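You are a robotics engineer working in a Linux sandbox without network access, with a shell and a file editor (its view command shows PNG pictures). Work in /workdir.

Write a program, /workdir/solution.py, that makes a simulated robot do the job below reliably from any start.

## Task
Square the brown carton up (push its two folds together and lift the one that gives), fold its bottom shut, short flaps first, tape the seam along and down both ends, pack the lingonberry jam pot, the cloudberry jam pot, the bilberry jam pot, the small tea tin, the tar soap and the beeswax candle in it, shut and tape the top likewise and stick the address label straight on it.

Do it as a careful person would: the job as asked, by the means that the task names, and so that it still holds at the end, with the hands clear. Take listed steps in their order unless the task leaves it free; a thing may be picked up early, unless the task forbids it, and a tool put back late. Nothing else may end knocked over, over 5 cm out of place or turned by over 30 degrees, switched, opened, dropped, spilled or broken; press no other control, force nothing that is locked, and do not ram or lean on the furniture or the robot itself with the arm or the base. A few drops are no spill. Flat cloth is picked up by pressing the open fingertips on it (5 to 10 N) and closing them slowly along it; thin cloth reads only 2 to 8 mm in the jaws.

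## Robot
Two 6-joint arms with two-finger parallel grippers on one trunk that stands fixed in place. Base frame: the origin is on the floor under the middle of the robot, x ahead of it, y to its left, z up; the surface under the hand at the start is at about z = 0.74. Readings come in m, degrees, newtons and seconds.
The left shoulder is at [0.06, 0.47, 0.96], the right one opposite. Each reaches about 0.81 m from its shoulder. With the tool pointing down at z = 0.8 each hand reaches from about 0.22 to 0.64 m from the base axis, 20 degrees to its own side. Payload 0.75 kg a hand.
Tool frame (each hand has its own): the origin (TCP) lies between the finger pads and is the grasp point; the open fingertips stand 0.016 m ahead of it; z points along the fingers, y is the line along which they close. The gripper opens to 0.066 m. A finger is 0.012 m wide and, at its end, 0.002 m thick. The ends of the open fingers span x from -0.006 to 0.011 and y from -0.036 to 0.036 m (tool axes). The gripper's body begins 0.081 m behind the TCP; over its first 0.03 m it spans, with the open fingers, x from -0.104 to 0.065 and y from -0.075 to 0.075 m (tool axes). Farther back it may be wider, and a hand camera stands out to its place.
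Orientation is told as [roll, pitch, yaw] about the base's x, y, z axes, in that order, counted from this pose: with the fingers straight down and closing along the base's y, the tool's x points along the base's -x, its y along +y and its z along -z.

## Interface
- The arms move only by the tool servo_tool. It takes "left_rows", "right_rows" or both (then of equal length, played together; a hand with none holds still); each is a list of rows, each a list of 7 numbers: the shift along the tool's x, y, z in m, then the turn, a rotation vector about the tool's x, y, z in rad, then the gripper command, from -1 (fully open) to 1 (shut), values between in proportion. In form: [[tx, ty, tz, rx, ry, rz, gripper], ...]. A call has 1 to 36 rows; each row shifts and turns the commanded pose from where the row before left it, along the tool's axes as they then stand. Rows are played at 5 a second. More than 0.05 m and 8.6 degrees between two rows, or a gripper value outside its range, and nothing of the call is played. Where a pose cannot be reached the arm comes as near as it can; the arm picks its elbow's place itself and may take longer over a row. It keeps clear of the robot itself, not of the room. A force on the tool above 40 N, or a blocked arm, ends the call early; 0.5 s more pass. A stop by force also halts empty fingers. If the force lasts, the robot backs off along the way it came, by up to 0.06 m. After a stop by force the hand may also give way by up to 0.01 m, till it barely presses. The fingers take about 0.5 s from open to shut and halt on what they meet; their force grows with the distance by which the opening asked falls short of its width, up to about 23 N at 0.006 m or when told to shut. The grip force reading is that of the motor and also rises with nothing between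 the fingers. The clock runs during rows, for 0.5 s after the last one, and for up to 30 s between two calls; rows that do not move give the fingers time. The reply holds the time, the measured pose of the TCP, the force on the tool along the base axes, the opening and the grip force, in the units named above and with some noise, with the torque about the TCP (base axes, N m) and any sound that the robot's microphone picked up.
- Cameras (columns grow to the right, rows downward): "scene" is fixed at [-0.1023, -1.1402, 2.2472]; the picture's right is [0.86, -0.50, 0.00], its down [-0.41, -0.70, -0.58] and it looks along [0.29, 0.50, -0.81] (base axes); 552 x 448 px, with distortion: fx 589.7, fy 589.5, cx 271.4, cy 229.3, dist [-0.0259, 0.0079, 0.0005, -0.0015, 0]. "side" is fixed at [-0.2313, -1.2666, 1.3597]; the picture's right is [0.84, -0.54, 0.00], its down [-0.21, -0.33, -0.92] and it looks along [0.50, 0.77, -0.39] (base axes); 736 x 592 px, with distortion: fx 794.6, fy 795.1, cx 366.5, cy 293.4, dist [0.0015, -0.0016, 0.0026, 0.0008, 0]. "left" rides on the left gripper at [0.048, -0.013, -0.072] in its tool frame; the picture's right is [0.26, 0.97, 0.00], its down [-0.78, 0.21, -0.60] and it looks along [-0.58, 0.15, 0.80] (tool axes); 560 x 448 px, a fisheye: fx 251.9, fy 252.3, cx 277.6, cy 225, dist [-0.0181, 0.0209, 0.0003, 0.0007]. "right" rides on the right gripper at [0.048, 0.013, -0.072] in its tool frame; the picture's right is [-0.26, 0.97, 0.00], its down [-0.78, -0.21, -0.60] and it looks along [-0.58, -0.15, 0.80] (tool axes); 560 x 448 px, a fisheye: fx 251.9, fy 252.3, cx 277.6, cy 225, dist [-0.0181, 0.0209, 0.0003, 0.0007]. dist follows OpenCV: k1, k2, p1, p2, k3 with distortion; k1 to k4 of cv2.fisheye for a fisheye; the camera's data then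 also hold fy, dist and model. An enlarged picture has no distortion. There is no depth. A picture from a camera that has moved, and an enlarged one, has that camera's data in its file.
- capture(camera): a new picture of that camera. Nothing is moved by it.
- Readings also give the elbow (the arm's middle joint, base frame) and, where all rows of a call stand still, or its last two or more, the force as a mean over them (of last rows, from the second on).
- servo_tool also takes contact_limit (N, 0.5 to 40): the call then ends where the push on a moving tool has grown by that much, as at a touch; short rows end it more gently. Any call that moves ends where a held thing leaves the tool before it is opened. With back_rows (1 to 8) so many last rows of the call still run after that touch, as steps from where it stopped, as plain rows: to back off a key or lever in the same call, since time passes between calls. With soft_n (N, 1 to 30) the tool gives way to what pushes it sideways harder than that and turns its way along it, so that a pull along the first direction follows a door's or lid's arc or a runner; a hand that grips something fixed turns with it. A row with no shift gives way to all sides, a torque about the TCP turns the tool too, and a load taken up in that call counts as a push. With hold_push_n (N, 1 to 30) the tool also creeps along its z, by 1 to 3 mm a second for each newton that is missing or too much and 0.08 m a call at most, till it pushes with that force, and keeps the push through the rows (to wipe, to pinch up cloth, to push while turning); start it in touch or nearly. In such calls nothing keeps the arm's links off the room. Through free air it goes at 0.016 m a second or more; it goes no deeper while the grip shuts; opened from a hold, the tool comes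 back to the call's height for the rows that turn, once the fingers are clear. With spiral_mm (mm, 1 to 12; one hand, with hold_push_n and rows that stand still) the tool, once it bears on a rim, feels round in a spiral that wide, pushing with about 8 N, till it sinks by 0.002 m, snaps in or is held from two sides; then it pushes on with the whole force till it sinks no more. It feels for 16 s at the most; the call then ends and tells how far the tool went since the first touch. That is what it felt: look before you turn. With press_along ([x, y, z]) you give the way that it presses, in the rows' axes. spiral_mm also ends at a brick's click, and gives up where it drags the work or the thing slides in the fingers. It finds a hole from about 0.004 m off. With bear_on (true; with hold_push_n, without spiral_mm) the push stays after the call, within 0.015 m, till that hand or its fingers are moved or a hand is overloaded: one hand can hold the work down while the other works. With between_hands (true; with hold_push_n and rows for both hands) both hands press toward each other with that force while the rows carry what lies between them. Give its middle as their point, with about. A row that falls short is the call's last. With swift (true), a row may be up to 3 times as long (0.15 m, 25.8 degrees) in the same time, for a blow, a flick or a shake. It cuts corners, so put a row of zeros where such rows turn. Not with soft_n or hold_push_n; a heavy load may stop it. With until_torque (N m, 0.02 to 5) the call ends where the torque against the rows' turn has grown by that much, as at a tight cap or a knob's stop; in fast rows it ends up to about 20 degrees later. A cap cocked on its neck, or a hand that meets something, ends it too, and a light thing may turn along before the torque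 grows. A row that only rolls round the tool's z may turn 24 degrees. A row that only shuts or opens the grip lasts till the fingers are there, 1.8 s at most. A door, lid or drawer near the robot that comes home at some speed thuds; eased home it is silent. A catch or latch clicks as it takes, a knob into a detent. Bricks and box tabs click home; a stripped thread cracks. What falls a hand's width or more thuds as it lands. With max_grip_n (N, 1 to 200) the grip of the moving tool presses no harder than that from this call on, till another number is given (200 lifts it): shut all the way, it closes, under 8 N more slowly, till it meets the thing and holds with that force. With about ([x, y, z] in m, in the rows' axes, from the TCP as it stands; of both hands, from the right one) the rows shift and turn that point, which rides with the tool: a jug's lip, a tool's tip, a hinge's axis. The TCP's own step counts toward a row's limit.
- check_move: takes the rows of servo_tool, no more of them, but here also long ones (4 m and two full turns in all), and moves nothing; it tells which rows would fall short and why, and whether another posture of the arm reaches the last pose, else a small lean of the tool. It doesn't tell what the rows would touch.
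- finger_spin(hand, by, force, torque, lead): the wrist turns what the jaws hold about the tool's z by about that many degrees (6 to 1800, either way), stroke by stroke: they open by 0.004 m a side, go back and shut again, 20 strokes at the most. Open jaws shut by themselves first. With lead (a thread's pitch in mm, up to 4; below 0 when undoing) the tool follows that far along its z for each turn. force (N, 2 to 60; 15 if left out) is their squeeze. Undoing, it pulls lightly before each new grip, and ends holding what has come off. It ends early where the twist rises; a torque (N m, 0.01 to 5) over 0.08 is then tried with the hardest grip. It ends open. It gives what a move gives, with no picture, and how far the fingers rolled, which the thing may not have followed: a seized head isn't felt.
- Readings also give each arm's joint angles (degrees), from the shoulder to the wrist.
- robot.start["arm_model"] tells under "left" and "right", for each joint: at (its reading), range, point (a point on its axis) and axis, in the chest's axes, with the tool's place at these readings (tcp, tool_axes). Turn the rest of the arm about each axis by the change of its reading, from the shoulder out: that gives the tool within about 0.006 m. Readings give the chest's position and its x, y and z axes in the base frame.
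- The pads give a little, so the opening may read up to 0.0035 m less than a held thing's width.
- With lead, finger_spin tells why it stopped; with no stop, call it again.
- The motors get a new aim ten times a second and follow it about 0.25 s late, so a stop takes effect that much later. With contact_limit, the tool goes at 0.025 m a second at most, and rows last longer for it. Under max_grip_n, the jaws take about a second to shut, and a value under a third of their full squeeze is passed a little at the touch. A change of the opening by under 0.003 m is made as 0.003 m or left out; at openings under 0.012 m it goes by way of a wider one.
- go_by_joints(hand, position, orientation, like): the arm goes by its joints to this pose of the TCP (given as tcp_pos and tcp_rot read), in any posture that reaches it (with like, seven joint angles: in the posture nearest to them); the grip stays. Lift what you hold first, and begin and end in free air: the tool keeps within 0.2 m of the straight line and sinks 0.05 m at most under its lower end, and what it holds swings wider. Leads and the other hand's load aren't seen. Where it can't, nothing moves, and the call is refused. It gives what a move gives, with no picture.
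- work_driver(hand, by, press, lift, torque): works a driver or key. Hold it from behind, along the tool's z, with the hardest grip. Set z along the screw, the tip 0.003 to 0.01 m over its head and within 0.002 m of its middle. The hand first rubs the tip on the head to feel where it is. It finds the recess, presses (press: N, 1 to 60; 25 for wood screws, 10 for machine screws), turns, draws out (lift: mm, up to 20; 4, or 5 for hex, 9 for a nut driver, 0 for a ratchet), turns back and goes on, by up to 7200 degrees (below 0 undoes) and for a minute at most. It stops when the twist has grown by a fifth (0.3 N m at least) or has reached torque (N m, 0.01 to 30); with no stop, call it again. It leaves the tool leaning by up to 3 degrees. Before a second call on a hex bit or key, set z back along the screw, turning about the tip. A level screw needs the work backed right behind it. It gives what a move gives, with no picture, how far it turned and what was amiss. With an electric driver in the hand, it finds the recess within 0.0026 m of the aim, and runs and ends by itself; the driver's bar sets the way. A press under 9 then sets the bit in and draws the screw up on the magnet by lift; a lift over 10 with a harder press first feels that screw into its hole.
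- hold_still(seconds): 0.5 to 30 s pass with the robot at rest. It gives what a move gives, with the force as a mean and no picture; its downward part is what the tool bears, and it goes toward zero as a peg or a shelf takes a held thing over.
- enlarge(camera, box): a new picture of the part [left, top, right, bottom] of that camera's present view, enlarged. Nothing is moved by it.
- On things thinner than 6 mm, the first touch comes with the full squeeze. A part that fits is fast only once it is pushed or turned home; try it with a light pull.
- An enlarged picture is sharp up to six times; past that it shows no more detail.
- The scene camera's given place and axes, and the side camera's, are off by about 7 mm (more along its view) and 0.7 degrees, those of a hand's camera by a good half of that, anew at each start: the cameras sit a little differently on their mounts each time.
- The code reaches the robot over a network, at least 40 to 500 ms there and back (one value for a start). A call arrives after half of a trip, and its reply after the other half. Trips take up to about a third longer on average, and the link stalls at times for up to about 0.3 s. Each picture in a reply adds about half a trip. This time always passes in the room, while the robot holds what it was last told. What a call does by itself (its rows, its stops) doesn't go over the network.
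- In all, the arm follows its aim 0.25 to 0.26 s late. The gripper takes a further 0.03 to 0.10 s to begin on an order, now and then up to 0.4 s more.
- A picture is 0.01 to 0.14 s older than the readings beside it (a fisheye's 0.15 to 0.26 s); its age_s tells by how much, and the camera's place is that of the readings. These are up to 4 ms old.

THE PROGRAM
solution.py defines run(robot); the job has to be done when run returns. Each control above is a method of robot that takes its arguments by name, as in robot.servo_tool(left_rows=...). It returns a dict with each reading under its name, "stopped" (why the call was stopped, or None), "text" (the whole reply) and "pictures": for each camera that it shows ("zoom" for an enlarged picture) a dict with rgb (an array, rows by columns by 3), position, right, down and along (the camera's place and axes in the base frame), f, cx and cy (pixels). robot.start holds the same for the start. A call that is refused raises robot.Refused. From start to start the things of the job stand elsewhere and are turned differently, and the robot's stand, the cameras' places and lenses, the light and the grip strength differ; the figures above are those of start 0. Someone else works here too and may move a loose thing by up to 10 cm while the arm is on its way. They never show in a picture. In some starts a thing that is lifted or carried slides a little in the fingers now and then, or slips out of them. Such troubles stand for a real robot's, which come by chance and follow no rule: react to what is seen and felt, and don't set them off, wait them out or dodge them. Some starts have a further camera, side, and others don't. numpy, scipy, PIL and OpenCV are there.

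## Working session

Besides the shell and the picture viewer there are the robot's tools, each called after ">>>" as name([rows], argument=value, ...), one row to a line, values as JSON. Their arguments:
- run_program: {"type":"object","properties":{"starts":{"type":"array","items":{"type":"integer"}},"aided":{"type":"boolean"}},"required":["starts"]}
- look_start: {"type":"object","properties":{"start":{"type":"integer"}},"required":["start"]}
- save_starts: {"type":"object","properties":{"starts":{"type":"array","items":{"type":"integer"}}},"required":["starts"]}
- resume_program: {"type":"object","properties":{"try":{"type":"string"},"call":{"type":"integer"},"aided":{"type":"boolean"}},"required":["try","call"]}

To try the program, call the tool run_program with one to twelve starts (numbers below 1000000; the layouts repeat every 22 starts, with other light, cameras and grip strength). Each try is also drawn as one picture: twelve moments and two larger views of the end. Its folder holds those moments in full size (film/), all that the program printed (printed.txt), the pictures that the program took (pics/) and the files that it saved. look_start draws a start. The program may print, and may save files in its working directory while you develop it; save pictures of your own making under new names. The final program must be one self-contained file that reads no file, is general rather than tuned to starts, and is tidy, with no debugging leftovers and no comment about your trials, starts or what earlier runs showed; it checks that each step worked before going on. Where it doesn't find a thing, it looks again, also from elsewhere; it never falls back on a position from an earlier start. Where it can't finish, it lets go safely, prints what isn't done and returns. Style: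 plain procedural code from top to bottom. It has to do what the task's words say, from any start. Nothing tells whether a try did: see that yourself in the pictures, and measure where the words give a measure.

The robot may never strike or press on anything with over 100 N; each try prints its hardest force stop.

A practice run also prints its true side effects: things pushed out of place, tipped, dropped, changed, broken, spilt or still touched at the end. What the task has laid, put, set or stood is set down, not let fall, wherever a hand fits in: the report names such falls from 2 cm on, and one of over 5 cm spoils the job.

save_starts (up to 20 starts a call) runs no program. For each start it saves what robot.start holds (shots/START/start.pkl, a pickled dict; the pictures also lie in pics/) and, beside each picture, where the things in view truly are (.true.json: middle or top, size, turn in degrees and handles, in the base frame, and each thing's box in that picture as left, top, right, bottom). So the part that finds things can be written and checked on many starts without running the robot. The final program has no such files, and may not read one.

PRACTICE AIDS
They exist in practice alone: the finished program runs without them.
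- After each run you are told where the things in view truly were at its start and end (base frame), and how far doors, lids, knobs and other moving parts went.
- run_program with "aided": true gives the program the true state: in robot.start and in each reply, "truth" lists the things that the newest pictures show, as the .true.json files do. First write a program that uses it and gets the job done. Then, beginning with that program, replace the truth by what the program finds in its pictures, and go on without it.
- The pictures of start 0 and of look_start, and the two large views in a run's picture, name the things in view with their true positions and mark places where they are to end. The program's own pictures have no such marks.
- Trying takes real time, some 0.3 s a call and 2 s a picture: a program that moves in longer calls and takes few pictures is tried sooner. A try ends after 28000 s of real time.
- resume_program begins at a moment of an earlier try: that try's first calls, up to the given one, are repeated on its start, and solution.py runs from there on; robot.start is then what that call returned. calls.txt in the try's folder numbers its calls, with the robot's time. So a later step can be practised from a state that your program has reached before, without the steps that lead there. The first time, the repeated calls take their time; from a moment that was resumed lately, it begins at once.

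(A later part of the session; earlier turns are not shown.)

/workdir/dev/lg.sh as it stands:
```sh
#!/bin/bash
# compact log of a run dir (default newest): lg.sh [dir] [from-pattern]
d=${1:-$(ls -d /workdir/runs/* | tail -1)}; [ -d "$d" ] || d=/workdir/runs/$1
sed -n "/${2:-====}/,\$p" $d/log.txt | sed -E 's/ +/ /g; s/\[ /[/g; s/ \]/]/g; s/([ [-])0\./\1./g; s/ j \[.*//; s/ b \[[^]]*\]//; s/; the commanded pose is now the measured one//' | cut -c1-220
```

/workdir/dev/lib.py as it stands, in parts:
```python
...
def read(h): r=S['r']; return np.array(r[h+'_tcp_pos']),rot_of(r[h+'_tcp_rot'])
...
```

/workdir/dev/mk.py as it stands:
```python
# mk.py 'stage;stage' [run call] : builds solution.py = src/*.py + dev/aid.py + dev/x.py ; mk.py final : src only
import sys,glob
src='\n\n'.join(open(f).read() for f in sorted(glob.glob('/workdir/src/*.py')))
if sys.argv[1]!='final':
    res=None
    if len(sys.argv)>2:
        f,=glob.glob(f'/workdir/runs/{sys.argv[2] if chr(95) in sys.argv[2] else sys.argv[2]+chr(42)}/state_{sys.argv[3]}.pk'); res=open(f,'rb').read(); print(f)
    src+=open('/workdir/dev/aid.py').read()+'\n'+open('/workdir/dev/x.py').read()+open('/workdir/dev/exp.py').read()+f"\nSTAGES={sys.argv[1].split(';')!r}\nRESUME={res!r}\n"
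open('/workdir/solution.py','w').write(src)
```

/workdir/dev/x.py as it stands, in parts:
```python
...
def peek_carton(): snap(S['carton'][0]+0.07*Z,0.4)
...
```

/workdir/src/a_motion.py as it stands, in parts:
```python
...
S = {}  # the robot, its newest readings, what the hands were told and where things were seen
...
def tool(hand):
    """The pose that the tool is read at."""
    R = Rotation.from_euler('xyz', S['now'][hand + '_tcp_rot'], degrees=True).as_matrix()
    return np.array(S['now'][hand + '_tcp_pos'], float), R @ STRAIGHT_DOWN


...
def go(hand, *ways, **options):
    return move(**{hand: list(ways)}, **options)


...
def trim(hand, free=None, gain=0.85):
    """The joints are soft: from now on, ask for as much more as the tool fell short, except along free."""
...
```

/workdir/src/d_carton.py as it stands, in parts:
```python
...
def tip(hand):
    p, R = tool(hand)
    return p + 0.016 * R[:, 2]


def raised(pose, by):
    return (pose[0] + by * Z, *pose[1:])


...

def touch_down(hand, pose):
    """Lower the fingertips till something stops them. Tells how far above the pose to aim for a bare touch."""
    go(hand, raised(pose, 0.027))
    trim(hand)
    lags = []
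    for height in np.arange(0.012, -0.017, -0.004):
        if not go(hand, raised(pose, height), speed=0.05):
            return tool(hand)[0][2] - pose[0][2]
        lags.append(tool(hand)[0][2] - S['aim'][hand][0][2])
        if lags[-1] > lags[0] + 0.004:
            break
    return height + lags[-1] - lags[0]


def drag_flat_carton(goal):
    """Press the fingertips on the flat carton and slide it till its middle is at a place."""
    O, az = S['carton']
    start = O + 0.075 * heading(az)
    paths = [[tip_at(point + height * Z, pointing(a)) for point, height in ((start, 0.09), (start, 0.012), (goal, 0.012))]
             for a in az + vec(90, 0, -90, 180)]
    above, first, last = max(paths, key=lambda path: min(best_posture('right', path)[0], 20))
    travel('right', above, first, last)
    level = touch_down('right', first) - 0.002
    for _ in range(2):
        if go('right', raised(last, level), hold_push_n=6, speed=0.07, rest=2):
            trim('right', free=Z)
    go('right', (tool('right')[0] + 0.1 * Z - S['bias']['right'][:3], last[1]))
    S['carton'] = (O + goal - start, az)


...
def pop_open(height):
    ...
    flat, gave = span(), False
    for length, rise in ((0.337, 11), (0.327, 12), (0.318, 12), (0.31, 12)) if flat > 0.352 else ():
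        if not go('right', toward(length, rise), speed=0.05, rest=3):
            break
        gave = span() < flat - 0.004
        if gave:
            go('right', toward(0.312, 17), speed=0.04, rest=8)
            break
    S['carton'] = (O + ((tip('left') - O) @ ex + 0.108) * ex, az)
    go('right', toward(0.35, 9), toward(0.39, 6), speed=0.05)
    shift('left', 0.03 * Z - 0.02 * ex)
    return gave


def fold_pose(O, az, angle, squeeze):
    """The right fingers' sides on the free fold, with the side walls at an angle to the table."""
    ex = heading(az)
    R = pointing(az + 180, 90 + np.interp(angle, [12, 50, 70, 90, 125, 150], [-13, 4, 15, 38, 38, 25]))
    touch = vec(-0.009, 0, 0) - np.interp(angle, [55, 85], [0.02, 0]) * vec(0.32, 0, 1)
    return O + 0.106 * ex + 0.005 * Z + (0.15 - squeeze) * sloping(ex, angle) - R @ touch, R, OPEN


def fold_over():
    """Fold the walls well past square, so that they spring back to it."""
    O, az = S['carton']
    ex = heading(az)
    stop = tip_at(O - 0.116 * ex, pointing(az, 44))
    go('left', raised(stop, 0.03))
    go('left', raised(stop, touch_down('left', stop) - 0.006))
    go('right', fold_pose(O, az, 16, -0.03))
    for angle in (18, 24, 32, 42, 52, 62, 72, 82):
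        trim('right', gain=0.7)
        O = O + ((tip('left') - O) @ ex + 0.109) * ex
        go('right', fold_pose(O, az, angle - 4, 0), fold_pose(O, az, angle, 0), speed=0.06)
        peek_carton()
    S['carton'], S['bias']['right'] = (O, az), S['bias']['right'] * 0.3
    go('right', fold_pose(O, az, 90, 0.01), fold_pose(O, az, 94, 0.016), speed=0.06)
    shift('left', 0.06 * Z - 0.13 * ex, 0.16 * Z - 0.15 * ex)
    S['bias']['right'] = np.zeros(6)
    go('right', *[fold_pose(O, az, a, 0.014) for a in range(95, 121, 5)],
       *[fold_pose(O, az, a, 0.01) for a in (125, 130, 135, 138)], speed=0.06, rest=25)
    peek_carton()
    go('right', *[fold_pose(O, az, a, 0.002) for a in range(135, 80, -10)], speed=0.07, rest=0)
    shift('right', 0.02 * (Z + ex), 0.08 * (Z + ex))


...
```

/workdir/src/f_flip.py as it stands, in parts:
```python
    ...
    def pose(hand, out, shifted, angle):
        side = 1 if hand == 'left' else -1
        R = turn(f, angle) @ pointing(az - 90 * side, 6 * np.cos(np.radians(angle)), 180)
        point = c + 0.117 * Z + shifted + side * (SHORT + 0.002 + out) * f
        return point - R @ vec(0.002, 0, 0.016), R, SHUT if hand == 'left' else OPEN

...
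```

```bash
cd /workdir && bash dev/lg.sh 074_start11 '====  sq' | cut -c1-170 | head -80
```

```text
==== sq 73 t93 20:30:43
[74] t95 travel:207 l p [.36 .32 1.054] e [0 1 -6] [1 1 0] F [-1 1 -2] gap 0
[75] t96 T pop_open:638 l p [.427 .013 .843] e [-5 5 -10] [1 1 0] F [-8 8 2] gap 0
[76] t98 touch_down:561 l p [.428 .009 .774] e [-4 1 -6] [0 1 0] F [1 0 4] gap 0
[77] t99 touch_down:565 l p [.429 .01 .762] e [-3 3 -3] [1 1 0] F [-8 9 6] gap 0
[78] t100 touch_down:565 l p [.43 .01 .762] e [-2 2 1] [0 1 0] F [-10 11 11] gap 0
[79] t101 touch_down:565 l p [.431 .009 .762] e [-2 1 5] [0 0 0] F [-12 13 16] gap 0
[80] t102 pop_open:639 l p [.431 .009 .762] e [-1 1 4] [0 0 0] F [-12 13 14] gap 0
[81] t103 travel:207 r p [.42 -.198 1.016] e [1 1 -14] [-1 1 0] F [5 4 0] gap 17
[82] t105 T pop_open:640 r p [.45 -.403 .847] e [-3 0 -8] [0 1 0] F [7 1 -2] gap 17
[83] t107 touch_down:561 r p [.452 -.403 .78] e [-1 0 -3] [0 0 0] F [2 0 4] gap 17
[84] t108 touch_down:565 r p [.452 -.403 .767] e [-1 0 -1] [0 0 0] F [1 -1 3] gap 17
[85] t109 touch_down:565 r p [.453 -.403 .764] e [-1 0 0] [0 0 0] F [-1 -1 4] gap 17
[86] t110 touch_down:565 r p [.452 -.403 .76] e [-1 0 0] [0 0 0] F [-1 1 4] gap 17
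[87] t111 touch_down:565 r p [.453 -.403 .758] e [-1 0 2] [0 0 0] F [-3 -2 10] gap 16
[88] t112 touch_down:565 r p [.453 -.403 .757] e [0 0 6] [0 0 0] F [-6 -1 16] gap 16
[89] t114 pop_open:642 r p [.452 -.404 .764] e [-1 0 -1] [0 0 0] F [-2 1 4] gap 17
[90] t116 pop_open:651 r p [.452 -.366 .763] e [2 -25 -2] [-1 1 -2] F [-6 -11 6] gap 17
[91] t118 pop_open:654 r p [.452 -.359 .815] e [1 -25 -14] [-1 2 -2] F [1 -8 -6] gap 17
[92] t120 pop_open:654 r p [.454 -.353 .819] e [3 -31 -13] [-1 2 -2] F [2 -10 -6] gap 17
[93] t123 pop_open:658 r p [.458 -.334 .846] e [7 -34 -10] [-2 1 -3] F [0 -12 0] gap 17
[94] t126 pop_open:661 r p [.456 -.388 .806] e [0 1 0] [0 0 0] F [1 -1 4] gap 17
[95] t127 pop_open:662 l p [.43 .03 .773] e [-1 2 -15] [1 1 0] F [9 -9 -8] gap 0
GAVE WAY True .007
 @96 K=170 lb=0 lt=0 L=10 rb=-0 rt=-0 R=10 [.442, -.103, .742] -87.0 0
[97] t130 fold_over:679 l p [.432 .022 .779] e [0 0 -2] [0 0 0] F [-3 1 4] gap 66
[98] t132 touch_down:561 l p [.431 .022 .776] e [0 1 -2] [0 0 0] F [-5 4 5] gap 66
[99] t133 touch_down:565 l p [.431 .022 .764] e [-1 1 1] [0 0 0] F [-9 8 7] gap 65
[100] t134 touch_down:565 l p [.432 .022 .764] e [1 0 5] [0 0 0] F [-11 10 12] gap 65
[101] t135 touch_down:565 l p [.434 .022 .764] e [2 0 9] [-1 0 0] F [-12 12 17] gap 65
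[102] t136 fold_over:680 l p [.434 .022 .764] e [2 0 7] [-1 0 0] F [-7 9 14] gap 65
[103] t137 fold_over:681 r p [.454 -.394 .772] e [0 2 0] [0 0 0] F [1 1 4] gap 66
[104] t139 fold_over:685 r p [.446 -.364 .76] e [-5 -5 -9] [0 1 0] F [-2 -1 -4] gap 66
 @105 K=170 lb=0 lt=0 L=10 rb=-0 rt=-0 R=10 [.442, -.101, .742] -87.0 0
[106] t140 fold_over:685 r p [.448 -.36 .778] e [-3 -5 -6] [0 1 0] F [0 -3 -7] gap 66
 @107 K=165 lb=0 lt=0 L=15 rb=-0 rt=-0 R=15 [.443, -.101, .742] -87.0 0
[108] t142 fold_over:685 r p [.451 -.352 .8] e [0 -6 -3] [0 1 0] F [0 -3 -6] gap 66
 @109 K=156 lb=0 lt=0 L=24 rb=-0 rt=-0 R=24 [.444, -.101, .742] -86.0 0
[110] t143 fold_over:685 r p [.453 -.34 .824] e [3 -8 -1] [-1 0 0] F [-1 -6 -5] gap 66
 @111 K=146 lb=0 lt=0 L=34 rb=-0 rt=-0 R=34 [.445, -.102, .742] -86.0 0
[112] t145 fold_over:685 r p [.453 -.322 .848] e [4 -7 4] [0 0 0] F [-3 -9 0] gap 66
 @113 K=135 lb=0 lt=0 L=45 rb=-0 rt=-0 R=45 [.446, -.103, .742] -86.0 0
[114] t146 fold_over:685 r p [.452 -.287 .875] e [5 5 10] [0 -1 0] F [-11 -12 8] gap 66
 @115 K=118 lb=0 lt=0 L=62 rb=-0 rt=-0 R=62 [.447, -.103, .742] -85.0 0
[116] t148 fold_over:685 r p [.448 -.257 .888] e [2 7 5] [1 -1 0] F [-6 -9 6] gap 66
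 @117 K=105 lb=0 lt=0 L=75 rb=-0 rt=-0 R=75 [.448, -.104, .742] -86.0 0
[118] t150 fold_over:685 r p [.442 -.226 .894] e [-3 8 -2] [0 0 0] F [-8 -9 0] gap 66
 @119 K=93 lb=0 lt=0 L=87 rb=-0 rt=-0 R=87 [.447, -.104, .742] -87.0 0
[120] t151 fold_over:688 r p [.443 -.201 .894] e [0 0 9] [0 0 0] F [-12 -13 17] gap 66
[121] t154 fold_over:689 l p [.422 .171 .907] e [-1 0 -10] [0 1 0] F [4 -3 -6] gap 66
[123] t162 fold_over:691 r p [.44 -.114 .842] e [2 -6 -1] [-1 0 0] F [-3 -6 8] gap 66
 @124 K=45 fb=0 ft=0 L=135 rb=2 rt=-0 R=135 [.449, -.093, .742] -86.0 0
 LOW EASE -2 right fold_over:694
[125] t165 fold_over:694 r p [.442 -.226 .882] e [-3 -2 -16] [-2 1 0] F [12 10 -3] gap 66
[126] t167 fold_over:695 r p [.45 -.304 .963] e [2 0 -14] [-1 1 0] F [10 8 -2] gap 66
[127] t169 T look_at:1125 r p [.317 -.256 1.012] e [-1 0 -6] [-1 1 1] F [6 4 2] gap 66
 @130 bb=0 K=90 lb=0 lt=1 L=90 rb=2 R=90 [.449, -.093, .742] -86.0 0
==== st 130 t169 20:32:13
[131] t172 T stand_up:706 r p [.293 -.108 .977] e [0 -4 -6] [-1 1 0] F [0 -8 1] gap 66
[132] t174 stand_up:707 r p [.293 -.105 .899] e [1 -1 -4] [0 1 0] F [-1 0 3] gap 66
[133] t176 stand_up:709 r p [.394 -.098 .892] e [-3 -1 -3] [-1 0 0] F [-2 -5 5] gap 66
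[134] t178 stand_up:710 r p [.394 -.098 .892] e [-3 -1 -4] [-1 0 0] F [-2 -3 4] gap 2
[136] t186 stand_up:711 r p [.378 -.196 .954] e [-2 0 -1] [0 0 0] F [3 2 3] gap 2
[137] t188 stand_up:714 r p [.378 -.195 .919] e [-1 2 8] [1 -1 0] F [0 0 16] gap 2
[138] t192 stand_up:715 r p [.378 -.195 .919] e [-1 2 8] [1 -1 0] F [0 0 0] gap 40
[139] t193 lift_off:556 r p [.378 -.196 1.038] e [-2 1 -13] [-1 1 0] F [1 2 -5] gap 40
==== end 139 t193 20:32:40
```

```bash
cd /workdir && python3 - <<'E'
import re
p='src/d_carton.py'; s=open(p).read()
old=s[s.index("def touch_down(hand, pose):"):s.index("def drag_flat_carton")]
new='''def feel(hand, pose, direction, first, last):
    """Step from a pose along a direction till the hand lags. Tells how far to aim for a bare touch."""
    lags = []
    for distance in np.arange(first, last, 0.004):
        if not go(hand, (pose[0] + distance * direction, *pose[1:]), speed=0.05):
            return (tool(hand)[0] - pose[0]) @ direction
        lags.append((S['aim'][hand][0] - tool(hand)[0]) @ direction)
        if lags[-1] > lags[0] + 0.004:
            break
    return distance - lags[-1] + lags[0]


def touch_down(hand, pose):
    """Lower the fingertips till something stops them. Tells how far above the pose that is."""
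    go(hand, raised(pose, 0.027))
    trim(hand)
    return -feel(hand, pose, -Z, -0.012, 0.017)


'''
s=s.replace(old,new)
old=s[s.index("    go('right', fold_pose(O, az, 16, -0.03))"):s.index("    S['carton'], S['bias']['right'] = (O, az)")]
new='''    first = max(17, S['wall angle'] + 3)
    start = fold_pose(O, az, first, 0)
    go('right', (start[0] + 0.03 * ex + 0.01 * Z, *start[1:]))
    trim('right')
    feel('right', start, -ex, -0.012, 0.04)
    O = O + ((tool('right')[0] - start[0]) @ ex - 0.002) * ex
    stop = tip('left')
    for angle in [a for a in (24, 32, 42, 52, 62, 72, 82) if a > first + 3]:
        trim('right', gain=0.7)
        O, stop = O + ((tip('left') - stop) @ ex) * ex, tip('left')
        go('right', fold_pose(O, az, angle - 4, 0), fold_pose(O, az, angle, 0), speed=0.06)
        peek_carton()
'''
s=s.replace(old,new)
s=s.replace("""    S['carton'] = (O + ((tip('left') - O) @ ex + 0.108) * ex, az)
""","""    S['carton'], S['wall angle'] = (O + ((tip('left') - O) @ ex + 0.108) * ex, az), 11
""")
open(p,'w').write(s)
E
python3 dev/mk.py "$(cat dev/ALL)" && timeout 500 python3 dev/dry.py 1 2>&1 | tail -5
```

```text
1 cpu 1 MOVE tar s [0.36 0.08] [ 0.63 -0.37] | MOVE beesw [ 0.44 -0.02] [ 0.63 -0.46] | MOVE small [ 0.41 -0.1 ] [ 0.63 -0.56] | MOVE lingo [ 0.5  -0.12] [ 0.29 -0.58] | GAVE WAY True 0.007 | LOW EASE -0 left back_off:378 | MOVE cloud [0.36 0.16] [ 0.36 -0.01] | MOVE bilbe [0.49 0.05] [ 0.36 -0.01] | ====  shut_flaps(LOW) 396 t775 20:35:49 | ====  tape_seam(LOW) 428 t849 20:35:49 | ==== end 484 t973 20:35:50
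```

>>> run_program(starts=[11,1,8,13], aided=true)

```text
start 11: the program ran to its end; ended at 220 s after 162 calls; force stops 0; side effects: none; picture: runs/075_start11/film.png
truly, at the start (base frame, m): brown carton middle [0.463, -0.125, 0.742], turned -96.0 degrees; lingonberry jam pot middle [0.582, 0.04, 0.771], turned -177.0 degrees; brown carton inside top [0.422, -0.121, 0.818], turned -96.0 degrees; cloudberry jam pot middle [0.36, 0.078, 0.771], turned 178.0 degrees; bilberry jam pot middle [0.352, 0.171, 0.771], turned 70.0 degrees; small tea tin middle [0.45, 0.185, 0.774], turned -1.0 degrees; tar soap middle [0.494, 0.282, 0.753], turned -86.0 degrees; beeswax candle middle [0.452, 0.042, 0.769], turned -46.0 degrees; address label middle [0.625, 0.159, 0.815], turned -93.0 degrees; brown carton left bottom flap middle [0.384, -0.087, 0.748], turned to 0.0 degrees (shut 90.0, open 0.0); brown carton front bottom flap middle [0.378, -0.117, 0.742], turned to 0.0 degrees (shut 90.0, open 0.0); brown carton left wall middle [0.466, -0.095, 0.748], turned to 2.0 degrees (shut 90.0, open 0.0); brown carton back bottom flap middle [0.363, -0.266, 0.751], turned to 0.0 degrees (shut 90.0, open 0.0); brown carton right bottom flap middle [0.364, -0.296, 0.744], turned to -0.0 degrees (shut 90.0, open 0.0); brown carton back wall middle [0.449, -0.274, 0.751], turned to 178.0 degrees (shut 90.0, open 0.0); brown carton right wall middle [0.446, -0.304, 0.744], turned to 2.0 degrees (shut 90.0, open 0.0)
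truly, at the end (base frame, m): brown carton middle [0.429, -0.103, 0.864], turned 158.0 degrees; lingonberry jam pot middle [0.582, 0.04, 0.771], turned -177.0 degrees; brown carton inside top [0.401, -0.175, 0.906], turned 158.0 degrees; cloudberry jam pot middle [0.637, -0.402, 0.771], turned -165.0 degrees; bilberry jam pot middle [0.306, 0.179, 0.771], turned 69.0 degrees; small tea tin middle [0.449, 0.19, 0.774], turned 6.0 degrees; tar soap middle [0.494, 0.282, 0.753], turned -86.0 degrees; beeswax candle middle [0.339, -0.588, 0.769], turned -60.0 degrees; address label middle [0.625, 0.159, 0.815], turned -93.0 degrees; brown carton back bottom flap middle [0.369, -0.245, 0.95], turned to -0.6 degrees (shut 90.0, open 0.0); brown carton front bottom flap middle [0.429, -0.103, 0.95], turned to 0.1 degrees (shut 90.0, open 0.0); brown carton left bottom flap middle [0.469, -0.202, 0.929], turned to 56.5 degrees (shut 90.0, open 0.0); brown carton right bottom flap middle [0.3, -0.134, 0.946], turned to -0.0 degrees (shut 90.0, open 0.0); brown carton back wall middle [0.37, -0.245, 0.864], turned to 91.1 degrees (shut 90.0, open 0.0); brown carton left wall middle [0.498, -0.214, 0.864], turned to 88.9 degrees (shut 90.0, open 0.0); brown carton right wall middle [0.3, -0.134, 0.864], turned to 88.9 degrees (shut 90.0, open 0.0)
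truly, parts that move: brown carton left bottom flap turns from 90 (shut) to 0 (open) degrees: 0 at the start, 0 to 109.7 on the way, 56.5 at the end; brown carton front bottom flap turns from 90 (shut) to 0 (open) degrees: 0 at the start, 0 to 0.1 on the way, 0.1 at the end; brown carton left wall turns from 90 (shut) to 0 (open) degrees: 2 at the start, 2 to 135 on the way, 88.9 at the end; brown carton back bottom flap turns from 90 (shut) to 0 (open) degrees: 0 at the start, -0.6 to 0 on the way, -0.6 at the end; brown carton right bottom flap turns from 90 (shut) to 0 (open) degrees: -0 at the start, -0 to -0 on the way, -0 at the end; brown carton back wall turns from 90 (shut) to 0 (open) degrees: 178 at the start, 45 to 178 on the way, 91.1 at the end; brown carton right wall turns from 90 (shut) to 0 (open) degrees: 2 at the start, 2 to 135 on the way, 88.9 at the end; brown carton left top flap turns from 90 (shut) to 0 (open) degrees: 0 at the start, 0 to 0.4 on the way, 0.3 at the end
GAVE UP shut_flaps(HIGH) the left arm finds no way

start 1: the program ran to its end; ended at 675 s after 447 calls; force stops 4, the hardest at 51 N; side effects: parcel gun on the floor; parcel left top is still touched; picture: runs/075_start1/film.png
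truly, at the start (base frame, m): brown carton middle [0.45, -0.275, 0.742], turned -90.0 degrees; lingonberry jam pot middle [0.496, -0.118, 0.771], turned -61.0 degrees; brown carton inside top [0.408, -0.275, 0.818], turned -90.0 degrees; cloudberry jam pot middle [0.36, 0.163, 0.771], turned -85.0 degrees; bilberry jam pot middle [0.488, 0.052, 0.771], turned -6.0 degrees; small tea tin middle [0.408, -0.104, 0.774], turned 112.0 degrees; tar soap middle [0.363, 0.079, 0.753], turned 65.0 degrees; beeswax candle middle [0.442, -0.015, 0.769], turned 81.0 degrees; address label middle [0.605, -0.02, 0.815], turned -90.0 degrees; brown carton front bottom flap middle [0.364, -0.275, 0.742], turned to 0.0 degrees (shut 90.0, open 0.0); brown carton left bottom flap middle [0.367, -0.245, 0.748], turned to 0.0 degrees (shut 90.0, open 0.0); brown carton back bottom flap middle [0.363, -0.425, 0.751], turned to 0.0 degrees (shut 90.0, open 0.0); brown carton left wall middle [0.45, -0.245, 0.748], turned to 2.0 degrees (shut 90.0, open 0.0); brown carton back wall middle [0.45, -0.425, 0.751], turned to 178.0 degrees (shut 90.0, open 0.0); brown carton right bottom flap middle [0.367, -0.455, 0.744], turned to -0.0 degrees (shut 90.0, open 0.0); brown carton right wall middle [0.45, -0.455, 0.744], turned to 2.0 degrees (shut 90.0, open 0.0)
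truly, at the end (base frame, m): brown carton middle [0.355, -0.17, 0.837], turned 82.0 degrees; lingonberry jam pot middle [0.444, -0.187, 0.771], turned -144.0 degrees; brown carton inside top [0.316, -0.164, 0.915], turned 82.0 degrees; cloudberry jam pot middle [0.374, 0.013, 0.764], turned -176.0 degrees; bilberry jam pot middle [0.498, 0.053, 0.771], turned -10.0 degrees; small tea tin middle [0.64, -0.371, 0.774], turned 121.0 degrees; tar soap middle [0.494, 0.167, 0.753], turned 81.0 degrees; beeswax candle middle [0.276, -0.613, 0.769], turned 96.0 degrees; address label middle [0.605, -0.02, 0.815], turned -90.0 degrees; brown carton right bottom flap middle [0.354, -0.055, 0.947], turned to -4.9 degrees (shut 90.0, open 0.0); brown carton right wall middle [0.307, -0.052, 0.88], turned to 87.4 degrees (shut 90.0, open 0.0); brown carton right top flap middle [0.26, -0.047, 0.812], turned to 1.2 degrees (shut 90.0, open 0.0); brown carton back bottom flap middle [0.271, -0.151, 1.0], turned to -15.1 degrees (shut 90.0, open 0.0); brown carton back wall middle [0.231, -0.146, 0.924], turned to 92.6 degrees (shut 90.0, open 0.0); brown carton front bottom flap middle [0.42, -0.178, 0.878], turned to -52.3 degrees (shut 90.0, open 0.0); brown carton left bottom flap middle [0.324, -0.244, 0.94], turned to 41.6 degrees (shut 90.0, open 0.0)
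truly, parts that move: brown carton front bottom flap turns from 90 (shut) to 0 (open) degrees: 0 at the start, -100.4 to 7.8 on the way, -52.3 at the end; brown carton left bottom flap turns from 90 (shut) to 0 (open) degrees: 0 at the start, 0 to 102.4 on the way, 41.6 at the end; brown carton back bottom flap turns from 90 (shut) to 0 (open) degrees: 0 at the start, -38 to 4.9 on the way, -15.1 at the end; brown carton left wall turns from 90 (shut) to 0 (open) degrees: 2 at the start, 2 to 135 on the way, 87.4 at the end; brown carton back wall turns from 90 (shut) to 0 (open) degrees: 178 at the start, 45 to 178 on the way, 92.6 at the end; brown carton right bottom flap turns from 90 (shut) to 0 (open) degrees: -0 at the start, -40.7 to 110.3 on the way, -4.9 at the end; brown carton right wall turns from 90 (shut) to 0 (open) degrees: 2 at the start, 2 to 135 on the way, 87.4 at the end; brown carton right top flap turns from 90 (shut) to 0 (open) degrees: -0 at the start, -0 to 20 on the way, 1.2 at the end
GAVE UP pack the cloudberry jam pot is not packed

start 8: the program ran to its end; ended at 257 s after 182 calls; force stops 0; side effects: none; picture: runs/075_start8/film.png
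truly, at the start (base frame, m): lingonberry jam pot middle [0.513, 0.073, 0.771], turned -123.0 degrees; brown carton inside top [0.443, -0.351, 0.818], turned -88.0 degrees; cloudberry jam pot middle [0.487, -0.115, 0.771], turned 52.0 degrees; bilberry jam pot middle [0.356, 0.177, 0.771], turned 168.0 degrees; small tea tin middle [0.507, -0.029, 0.774], turned -132.0 degrees; tar soap middle [0.381, 0.001, 0.753], turned 27.0 degrees; beeswax candle middle [0.397, -0.099, 0.769], turned -47.0 degrees; address label middle [0.605, -0.02, 0.815], turned -90.0 degrees; brown carton left bottom flap middle [0.401, -0.322, 0.748], turned to 0.0 degrees (shut 90.0, open 0.0); brown carton front bottom flap middle [0.399, -0.353, 0.742], turned to 0.0 degrees (shut 90.0, open 0.0); brown carton left wall middle [0.484, -0.319, 0.748], turned to 2.0 degrees (shut 90.0, open 0.0); brown carton left top flap middle [0.566, -0.316, 0.748], turned to 0.0 degrees (shut 90.0, open 0.0); brown carton back bottom flap middle [0.404, -0.502, 0.751], turned to 0.0 degrees (shut 90.0, open 0.0); brown carton front top flap middle [0.571, -0.346, 0.742], turned to 0.0 degrees (shut 90.0, open 0.0); brown carton back wall middle [0.491, -0.499, 0.751], turned to 178.0 degrees (shut 90.0, open 0.0); brown carton right bottom flap middle [0.41, -0.532, 0.744], turned to -0.0 degrees (shut 90.0, open 0.0)
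truly, at the end (base frame, m): brown carton middle [0.426, -0.086, 0.864], turned 161.0 degrees; lingonberry jam pot middle [0.513, 0.073, 0.771], turned -123.0 degrees; brown carton inside top [0.401, -0.159, 0.906], turned 161.0 degrees; cloudberry jam pot middle [0.306, -0.77, 0.771], turned 51.0 degrees; bilberry jam pot middle [0.363, 0.17, 0.771], turned 170.0 degrees; small tea tin middle [0.284, -0.656, 0.774], turned -122.0 degrees; tar soap middle [0.29, -0.542, 0.753], turned 6.0 degrees; beeswax candle middle [0.379, -0.696, 0.769], turned -61.0 degrees; address label middle [0.605, -0.02, 0.815], turned -90.0 degrees; brown carton back bottom flap middle [0.373, -0.231, 0.95], turned to -1.5 degrees (shut 90.0, open 0.0); brown carton front bottom flap middle [0.426, -0.086, 0.95], turned to 0.0 degrees (shut 90.0, open 0.0); brown carton left bottom flap middle [0.471, -0.182, 0.929], turned to 57.0 degrees (shut 90.0, open 0.0); brown carton right bottom flap middle [0.299, -0.124, 0.946], turned to 1.4 degrees (shut 90.0, open 0.0); brown carton back wall middle [0.373, -0.231, 0.864], turned to 91.6 degrees (shut 90.0, open 0.0); brown carton left wall middle [0.501, -0.193, 0.864], turned to 88.4 degrees (shut 90.0, open 0.0); brown carton right wall middle [0.298, -0.124, 0.864], turned to 88.4 degrees (shut 90.0, open 0.0)
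truly, parts that move: brown carton left bottom flap turns from 90 (shut) to 0 (open) degrees: 0 at the start, 0 to 110.8 on the way, 57 at the end; brown carton front bottom flap turns from 90 (shut) to 0 (open) degrees: 0 at the start, 0 to 1.1 on the way, 0 at the end; brown carton left wall turns from 90 (shut) to 0 (open) degrees: 2 at the start, 2 to 135 on the way, 88.4 at the end; brown carton left top flap turns from 90 (shut) to 0 (open) degrees: 0 at the start, 0 to 0.1 on the way, 0 at the end; brown carton back bottom flap turns from 90 (shut) to 0 (open) degrees: 0 at the start, -1.5 to 1.5 on the way, -1.5 at the end; brown carton front top flap turns from 90 (shut) to 0 (open) degrees: 0 at the start, 0 to 0.7 on the way, 0.7 at the end; brown carton back wall turns from 90 (shut) to 0 (open) degrees: 178 at the start, 45 to 178 on the way, 91.6 at the end; brown carton right bottom flap turns from 90 (shut) to 0 (open) degrees: -0 at the start, -0 to 2.4 on the way, 1.4 at the end
GAVE UP shut_flaps(HIGH) the left arm finds no way

start 13: the program ran to its end; ended at 334 s after 190 calls; force stops 0; side effects: none; picture: runs/075_start13/film.png
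truly, at the start (base frame, m): brown carton middle [0.45, -0.375, 0.742], turned -90.0 degrees; lingonberry jam pot middle [0.498, -0.055, 0.771], turned 158.0 degrees; brown carton inside top [0.408, -0.375, 0.818], turned -90.0 degrees; cloudberry jam pot middle [0.388, 0.056, 0.771], turned -103.0 degrees; bilberry jam pot middle [0.495, 0.042, 0.771], turned -72.0 degrees; small tea tin middle [0.546, -0.231, 0.774], turned -142.0 degrees; tar soap middle [0.39, -0.226, 0.753], turned 114.0 degrees; beeswax candle middle [0.315, 0.055, 0.769], turned 166.0 degrees; address label middle [0.605, -0.12, 0.815], turned -90.0 degrees; brown carton left bottom flap middle [0.368, -0.345, 0.748], turned to 0.0 degrees (shut 90.0, open 0.0); brown carton front bottom flap middle [0.364, -0.375, 0.742], turned to 0.0 degrees (shut 90.0, open 0.0); brown carton left wall middle [0.45, -0.345, 0.748], turned to 2.0 degrees (shut 90.0, open 0.0); brown carton back bottom flap middle [0.364, -0.525, 0.751], turned to 0.0 degrees (shut 90.0, open 0.0); brown carton back wall middle [0.45, -0.525, 0.751], turned to 178.0 degrees (shut 90.0, open 0.0); brown carton left top flap middle [0.532, -0.345, 0.748], turned to 0.0 degrees (shut 90.0, open 0.0); brown carton right bottom flap middle [0.368, -0.555, 0.744], turned to -0.0 degrees (shut 90.0, open 0.0)
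truly, at the end (base frame, m): brown carton middle [0.393, -0.095, 0.864], turned 159.0 degrees; lingonberry jam pot middle [0.627, -0.441, 0.771], turned 174.0 degrees; brown carton inside top [0.366, -0.167, 0.906], turned 159.0 degrees; cloudberry jam pot middle [0.63, -0.362, 0.771], turned -117.0 degrees; bilberry jam pot middle [0.496, 0.043, 0.771], turned -70.0 degrees; small tea tin middle [0.372, -0.69, 0.774], turned -156.0 degrees; tar soap middle [0.629, -0.53, 0.753], turned 104.0 degrees; beeswax candle middle [0.279, -0.691, 0.769], turned -179.0 degrees; address label middle [0.605, -0.12, 0.815], turned -90.0 degrees; brown carton back bottom flap middle [0.332, -0.236, 0.95], turned to -0.3 degrees (shut 90.0, open 0.0); brown carton front bottom flap middle [0.393, -0.095, 0.95], turned to 0.1 degrees (shut 90.0, open 0.0); brown carton left bottom flap middle [0.433, -0.192, 0.929], turned to 56.8 degrees (shut 90.0, open 0.0); brown carton right bottom flap middle [0.264, -0.127, 0.946], turned to 1.4 degrees (shut 90.0, open 0.0); brown carton back wall middle [0.332, -0.236, 0.864], turned to 92.2 degrees (shut 90.0, open 0.0); brown carton left wall middle [0.462, -0.205, 0.864], turned to 87.8 degrees (shut 90.0, open 0.0); brown carton right wall middle [0.263, -0.127, 0.864], turned to 87.8 degrees (shut 90.0, open 0.0)
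truly, parts that move: brown carton left bottom flap turns from 90 (shut) to 0 (open) degrees: 0 at the start, 0 to 108.9 on the way, 56.8 at the end; brown carton front bottom flap turns from 90 (shut) to 0 (open) degrees: 0 at the start, 0 to 0.1 on the way, 0.1 at the end; brown carton left wall turns from 90 (shut) to 0 (open) degrees: 2 at the start, 2 to 135 on the way, 87.8 at the end; brown carton back bottom flap turns from 90 (shut) to 0 (open) degrees: 0 at the start, -0.3 to 1.1 on the way, -0.3 at the end; brown carton back wall turns from 90 (shut) to 0 (open) degrees: 178 at the start, 45 to 178 on the way, 92.2 at the end; brown carton left top flap turns from 90 (shut) to 0 (open) degrees: 0 at the start, 0 to 1.3 on the way, 1.3 at the end; brown carton right bottom flap turns from 90 (shut) to 0 (open) degrees: -0 at the start, -0 to 2.2 on the way, 1.4 at the end; brown carton right wall turns from 90 (shut) to 0 (open) degrees: 2 at the start, 2 to 135 on the way, 87.8 at the end
GAVE UP shut_flaps(HIGH) the left arm finds no way
```

```bash
cd /workdir && for s in 11 8; do bash dev/lg.sh 075_start$s '====  shut' | cut -c1-170 | head -24; done; bash dev/lg.sh 075_start1 '====  shut' | cut -c1-170 | head -60; ls runs/075_start11/*.png | tail -12
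```

```text
==== shut_flaps(HIGH) 145 t199 20:39:37
[146] t201 T look_at:1136 l p [.387 .04 1.097] e [-1 1 -10] [1 1 0] F [-10 8 -6] gap 66
[148] t202 travel:207 r p [.38 -.193 1.039] e [1 3 -12] [-1 1 0] F [-1 0 -6] gap 66
[149] t204 T look_at:1136 r p [.379 -.28 1.098] e [2 0 -9] [-1 2 0] F [9 2 2] gap 66
 @152 bb=0 K=90 fb=0 lb=-0 L=90 rb=-0 R=90 [.394, -.045, .864] 177.0 90
 box open [.39 -.122 .74] -3.0
[153] t207 T fold_far_flap:783 r p [.522 -.117 1.067] e [-2 -3 -11] [-1 1 0] F [-8 -9 -3] gap 66
[154] t208 fold_far_flap:784 r p [.524 -.116 1.029] e [0 -1 -4] [0 1 -1] F [1 2 4] gap 66
[155] t213 fold_far_flap:785 r p [.465 -.114 .92] e [0 -3 -4] [0 0 0] F [-6 -9 3] gap 65
[156] t216 fold_far_flap:786 r p [.459 -.11 1.018] e [-1 1 -23] [-2 1 0] F [0 1 -6] gap 66
[157] t219 T look_at:1136 r p [.385 -.281 1.097] e [3 0 -9] [-1 1 0] F [10 3 3] gap 66
 @160 bb=-1 K=91 fb=0 lb=56 L=89 rb=-0 R=89 [.429, -.103, .864] 158.0 90
 box far [.399 -.174 .74] -22.0
 LOW EASE (travel) -35 left fold_near_and_left_flaps:800
[161] t220 travel:207 l p [.388 .04 1.098] e [1 0 -8] [1 1 0] F [-4 3 -2] gap 0
[162] go_by_joints REFUSED it found no way there; nothing moved
GAVE UP the left arm finds no way
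==== end 162 t220 20:39:59
==== shut_flaps(HIGH) 165 t235 20:40:15
[166] t237 T look_at:1136 l p [.376 .042 1.098] e [1 2 -9] [1 1 0] F [-8 8 -6] gap 66
[168] t238 travel:207 r p [.37 -.196 1.037] e [2 0 -14] [-1 1 0] F [4 3 -2] gap 66
[169] t240 T look_at:1136 r p [.366 -.28 1.098] e [2 0 -8] [-1 1 0] F [8 2 2] gap 66
 @172 bb=-1 K=91 fb=0 lb=1 L=89 rb=2 R=89 [.403, -.04, .864] 175.0 90
 box open [.395 -.116 .74] -5.0
[173] t243 T fold_far_flap:783 r p [.527 -.116 1.066] e [-2 -2 -11] [-1 1 0] F [-7 -8 -2] gap 66
[174] t244 fold_far_flap:784 r p [.528 -.115 1.028] e [-1 -1 -4] [0 1 0] F [1 0 4] gap 66
[175] t250 fold_far_flap:785 r p [.47 -.112 .92] e [1 -3 -4] [-1 0 0] F [-6 -8 2] gap 65
[176] t252 fold_far_flap:786 r p [.463 -.108 1.018] e [-1 1 -23] [-2 2 0] F [2 2 -6] gap 66
[177] t255 T look_at:1136 r p [.384 -.276 1.096] e [3 0 -11] [-1 1 0] F [7 2 1] gap 66
 @180 bb=-2 K=92 fb=0 lb=57 L=88 rb=1 R=88 [.426, -.086, .864] 161.0 90
 box far [.399 -.158 .74] -19.0
 LOW EASE (travel) -24 left fold_near_and_left_flaps:800
[181] t257 travel:207 l p [.377 .042 1.098] e [1 2 -9] [1 1 0] F [-6 7 -5] gap 0
[182] go_by_joints REFUSED it found no way there; nothing moved
GAVE UP the left arm finds no way
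==== end 182 t257 20:40:39
==== shut_flaps(HIGH) 203 t297 20:41:03
[204] t299 T look_at:1136 l p [.376 .041 1.096] e [1 1 -10] [1 1 0] F [-9 8 -6] gap 66
[206] t300 travel:207 r p [.366 -.195 1.04] e [-1 2 -11] [-1 1 0] F [-1 -1 -5] gap 66
[207] t303 T look_at:1136 r p [.366 -.28 1.099] e [2 0 -8] [-1 1 0] F [9 2 4] gap 66
 @210 bb=-2 K=93 fb=1 lb=0 L=87 rb=1 R=87 [.352, -.023, .864] 178.0 90
 box open [.346 -.099 .74] -2.0
[211] t306 T fold_far_flap:783 r p [.477 -.092 1.066] e [-2 -2 -11] [-1 2 0] F [-7 -8 -2] gap 66
[212] t307 fold_far_flap:784 r p [.478 -.092 1.028] e [0 -2 -4] [-1 1 0] F [1 2 4] gap 66
[213] t313 fold_far_flap:785 r p [.415 -.087 .92] e [-4 1 -4] [0 0 0] F [-6 -8 1] gap 66
[214] t316 fold_far_flap:786 r p [.413 -.088 1.017] e [-1 0 -24] [-3 2 0] F [0 1 -6] gap 66
[215] t318 T look_at:1136 r p [.343 -.259 1.099] e [3 0 -7] [-1 1 0] F [8 3 3] gap 66
 @218 bb=-2 K=92 fb=0 lb=52 L=88 rb=1 R=88 [.353, -.025, .864] 178.0 90
 box far [.347 -.102 .74] -2.0
[219] t320 travel:207 l p [.376 .041 1.097] e [0 1 -9] [1 1 0] F [-6 6 -4] gap 0
[220] t323 T fold_near_and_left_flaps:800 l p [.426 .049 1.053] e [-2 -1 -4] [1 0 -1] F [2 -1 4] gap 0
[221] t326 T fold_near_and_left_flaps:803 r p [.267 -.085 1.083] e [0 0 -4] [0 1 0] F [1 0 2] gap 66
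[222] t327 fold_near_and_left_flaps:804 r p [.267 -.086 1.04] e [0 -1 -3] [-1 0 0] F [-1 1 4] gap 66
[223] t334 fold_near_and_left_flaps:805 r p [.368 -.091 .899] e [-1 -3 -3] [0 0 0] F [-2 -3 4] gap 66
 @224 bb=-1 K=92 fb=0 lb=52 L=88 rb=110 R=88 [.355, -.024, .864] -180.0 90
[225] t337 fold_near_and_left_flaps:807 l p [.426 -.03 1.006] e [1 -1 -6] [1 0 0] F [1 -2 4] gap 0
[226] t340 fold_near_and_left_flaps:808 l p [.43 -.066 .999] e [7 6 22] [-2 0 1] F [-7 11 16] gap 0
[227] t342 fold_near_and_left_flaps:809 r p [.364 -.098 .923] e [-4 -3 -19] [-2 1 0] F [-1 0 -6] gap 66
[228] t344 fold_near_and_left_flaps:810 r p [.365 -.238 1.055] e [2 2 -7] [-1 1 0] F [5 6 1] gap 66
 @229 bb=-1 K=88 fb=8 lb=53 lt=1 L=92 rb=107 [.361, -.041, .863] 173.0 91
[230] t350 fold_near_and_left_flaps:812 l p [.293 -.058 .902] e [11 4 -8] [1 0 1] F [5 -6 1] gap 0
[231] t352 T look_at:1136 r p [.34 -.262 1.1] e [-1 -1 -7] [-1 1 0] F [-5 -1 -4] gap 66
 @235 bb=-2 K=94 fb=-6 ft=-121 lb=52 L=86 rb=64 [.288, -.139, .79] -159.0 53
 box left [.302 -.2 .74] 21.0
[236] t355 travel:207 r p [.34 -.263 1.1] e [-1 -1 -6] [-1 1 0] F [-5 -2 -4] gap 0
[237] t357 T fold_right_flap:822 r p [.394 -.278 1.053] e [-2 0 -5] [0 1 0] F [-7 0 0] gap 0
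[238] t359 fold_right_flap:823 r p [.382 -.241 1.012] e [-1 0 -2] [0 0 0] F [2 0 4] gap 0
[239] t364 fold_right_flap:824 r p [.384 -.184 .945] e [30 -16 30] [5 -1 -6] F [2 -14 35] gap 0
 @240 bb=5 bt=34 K=91 fb=2 lb=52 L=89 rb=64 [.285, -.119, .778] -149.0 50
 LOW EASE -115 left fold_right_flap:826
[241] !! ['left hand out of reach, approached as far as the arm can: row 3 (row 3: joint 4 at its end (1 is at the shoulder); short by .02 m and 4.0 degrees)']
[241] t365 fold_right_flap:826 l p [.256 -.117 .921] e [0 0 0] [0 0 0] F [4 11 2] gap 0
 LOW EASE -113 left fold_right_flap:827
[242] !! ['left hand out of reach, approached as far as the arm can: row 2 (row 2: joint 4 at its end (1 is at the shoulder); short by .008 m and 2.0 degrees)']
[242] t366 fold_right_flap:827 l p [.258 -.123 .92] e [0 0 0] [0 0 0] F [-1 12 1] gap 0
[243] t368 fold_right_flap:828 r p [.39 -.261 1.022] e [0 0 -13] [0 2 0] F [0 1 -6] gap 0
[244] t370 travel:207 r p [.391 -.262 1.023] e [0 0 -12] [0 2 0] F [0 0 -5] gap 66
[245] t373 T look_at:1136 r p [.361 -.349 1.096] e [1 0 -11] [0 2 0] F [1 2 -5] gap 66
 @249 bb=-2 K=94 fb=-2 lb=52 L=86 rb=64 R=86 [.279, -.105, .809] -150.0 61
 box held [.305 -.167 .74] 30.0
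==== tape_seam(HIGH) 249 t373 20:42:37
 LOW EASE -106 left tape_seam:948
[250] !! ['left hand out of reach, approached as far as the arm can: row 1 (row 1: joint 4 at its end (1 is at the shoulder); short by .026 m and 7.0 degrees)']
[250] t375 tape_seam:948 l p [.259 -.126 .922] e [0 0 0] [0 0 0] F [3 11 3] gap 0
[251] t378 T take_gun:861 r p [.424 -.711 .918] e [0 2 -3] [1 0 0] F [1 0 5] gap 66
 @253 bb=-2 K=94 fb=-2 lb=52 L=86 rb=64 R=86 [.279, -.106, .808] -150.0 61
 gun [.474, -.686, .769] 10.0 0
[254] t381 take_gun:864 r p [.424 -.712 .809] e [0 0 -2] [0 0 0] F [2 -1 3] gap 66
[255] t382 take_gun:866 r p [.423 -.712 .761] e [-1 1 0] [0 0 0] F [1 -1 3] gap 66
[256] t384 take_gun:867 r p [.423 -.711 .76] e [-1 1 -2] [0 0 0] F [1 1 4] gap 22
[257] t387 take_gun:868 r p [.416 -.707 .841] e [-8 6 -20] [2 2 1] F [0 -1 -10] gap 22
[258] t389 take_gun:869 r p [.421 -.711 .98] e [-3 2 -20] [2 2 0] F [2 0 -10] gap 22
[260] t401 swing_gun:883 r p [.451 -.301 1.18] e [3 -2 -9] [-1 2 -1] F [-13 0 -12] gap 22
[261] t403 tape_seam:951 r p [.358 -.128 1.172] e [11 -2 -17] [-2 1 -1] F [12 4 2] gap 22
[262] t405 settle_gun:915 r p [.331 -.145 1.14] e [9 -4 -15] [-2 1 -1] F [12 4 2] gap 22
[263] t406 settle_gun:915 r p [.324 -.142 1.148] e [2 -1 -6] [-1 1 0] F [12 3 -1] gap 22
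runs/075_start11/p125_sq_side.png
runs/075_start11/p130_sq_side.png
runs/075_start11/p134_sq_right.png
runs/075_start11/p135_sq_scene.png
runs/075_start11/p136_sq_side.png
runs/075_start11/p147_shut_flaps_left.png
runs/075_start11/p150_shut_flaps_right.png
runs/075_start11/p151_shut_flaps_scene.png
runs/075_start11/p152_shut_flaps_side.png
runs/075_start11/p158_shut_flaps_right.png
runs/075_start11/p159_shut_flaps_scene.png
runs/075_start11/p160_shut_flaps_side.png
```

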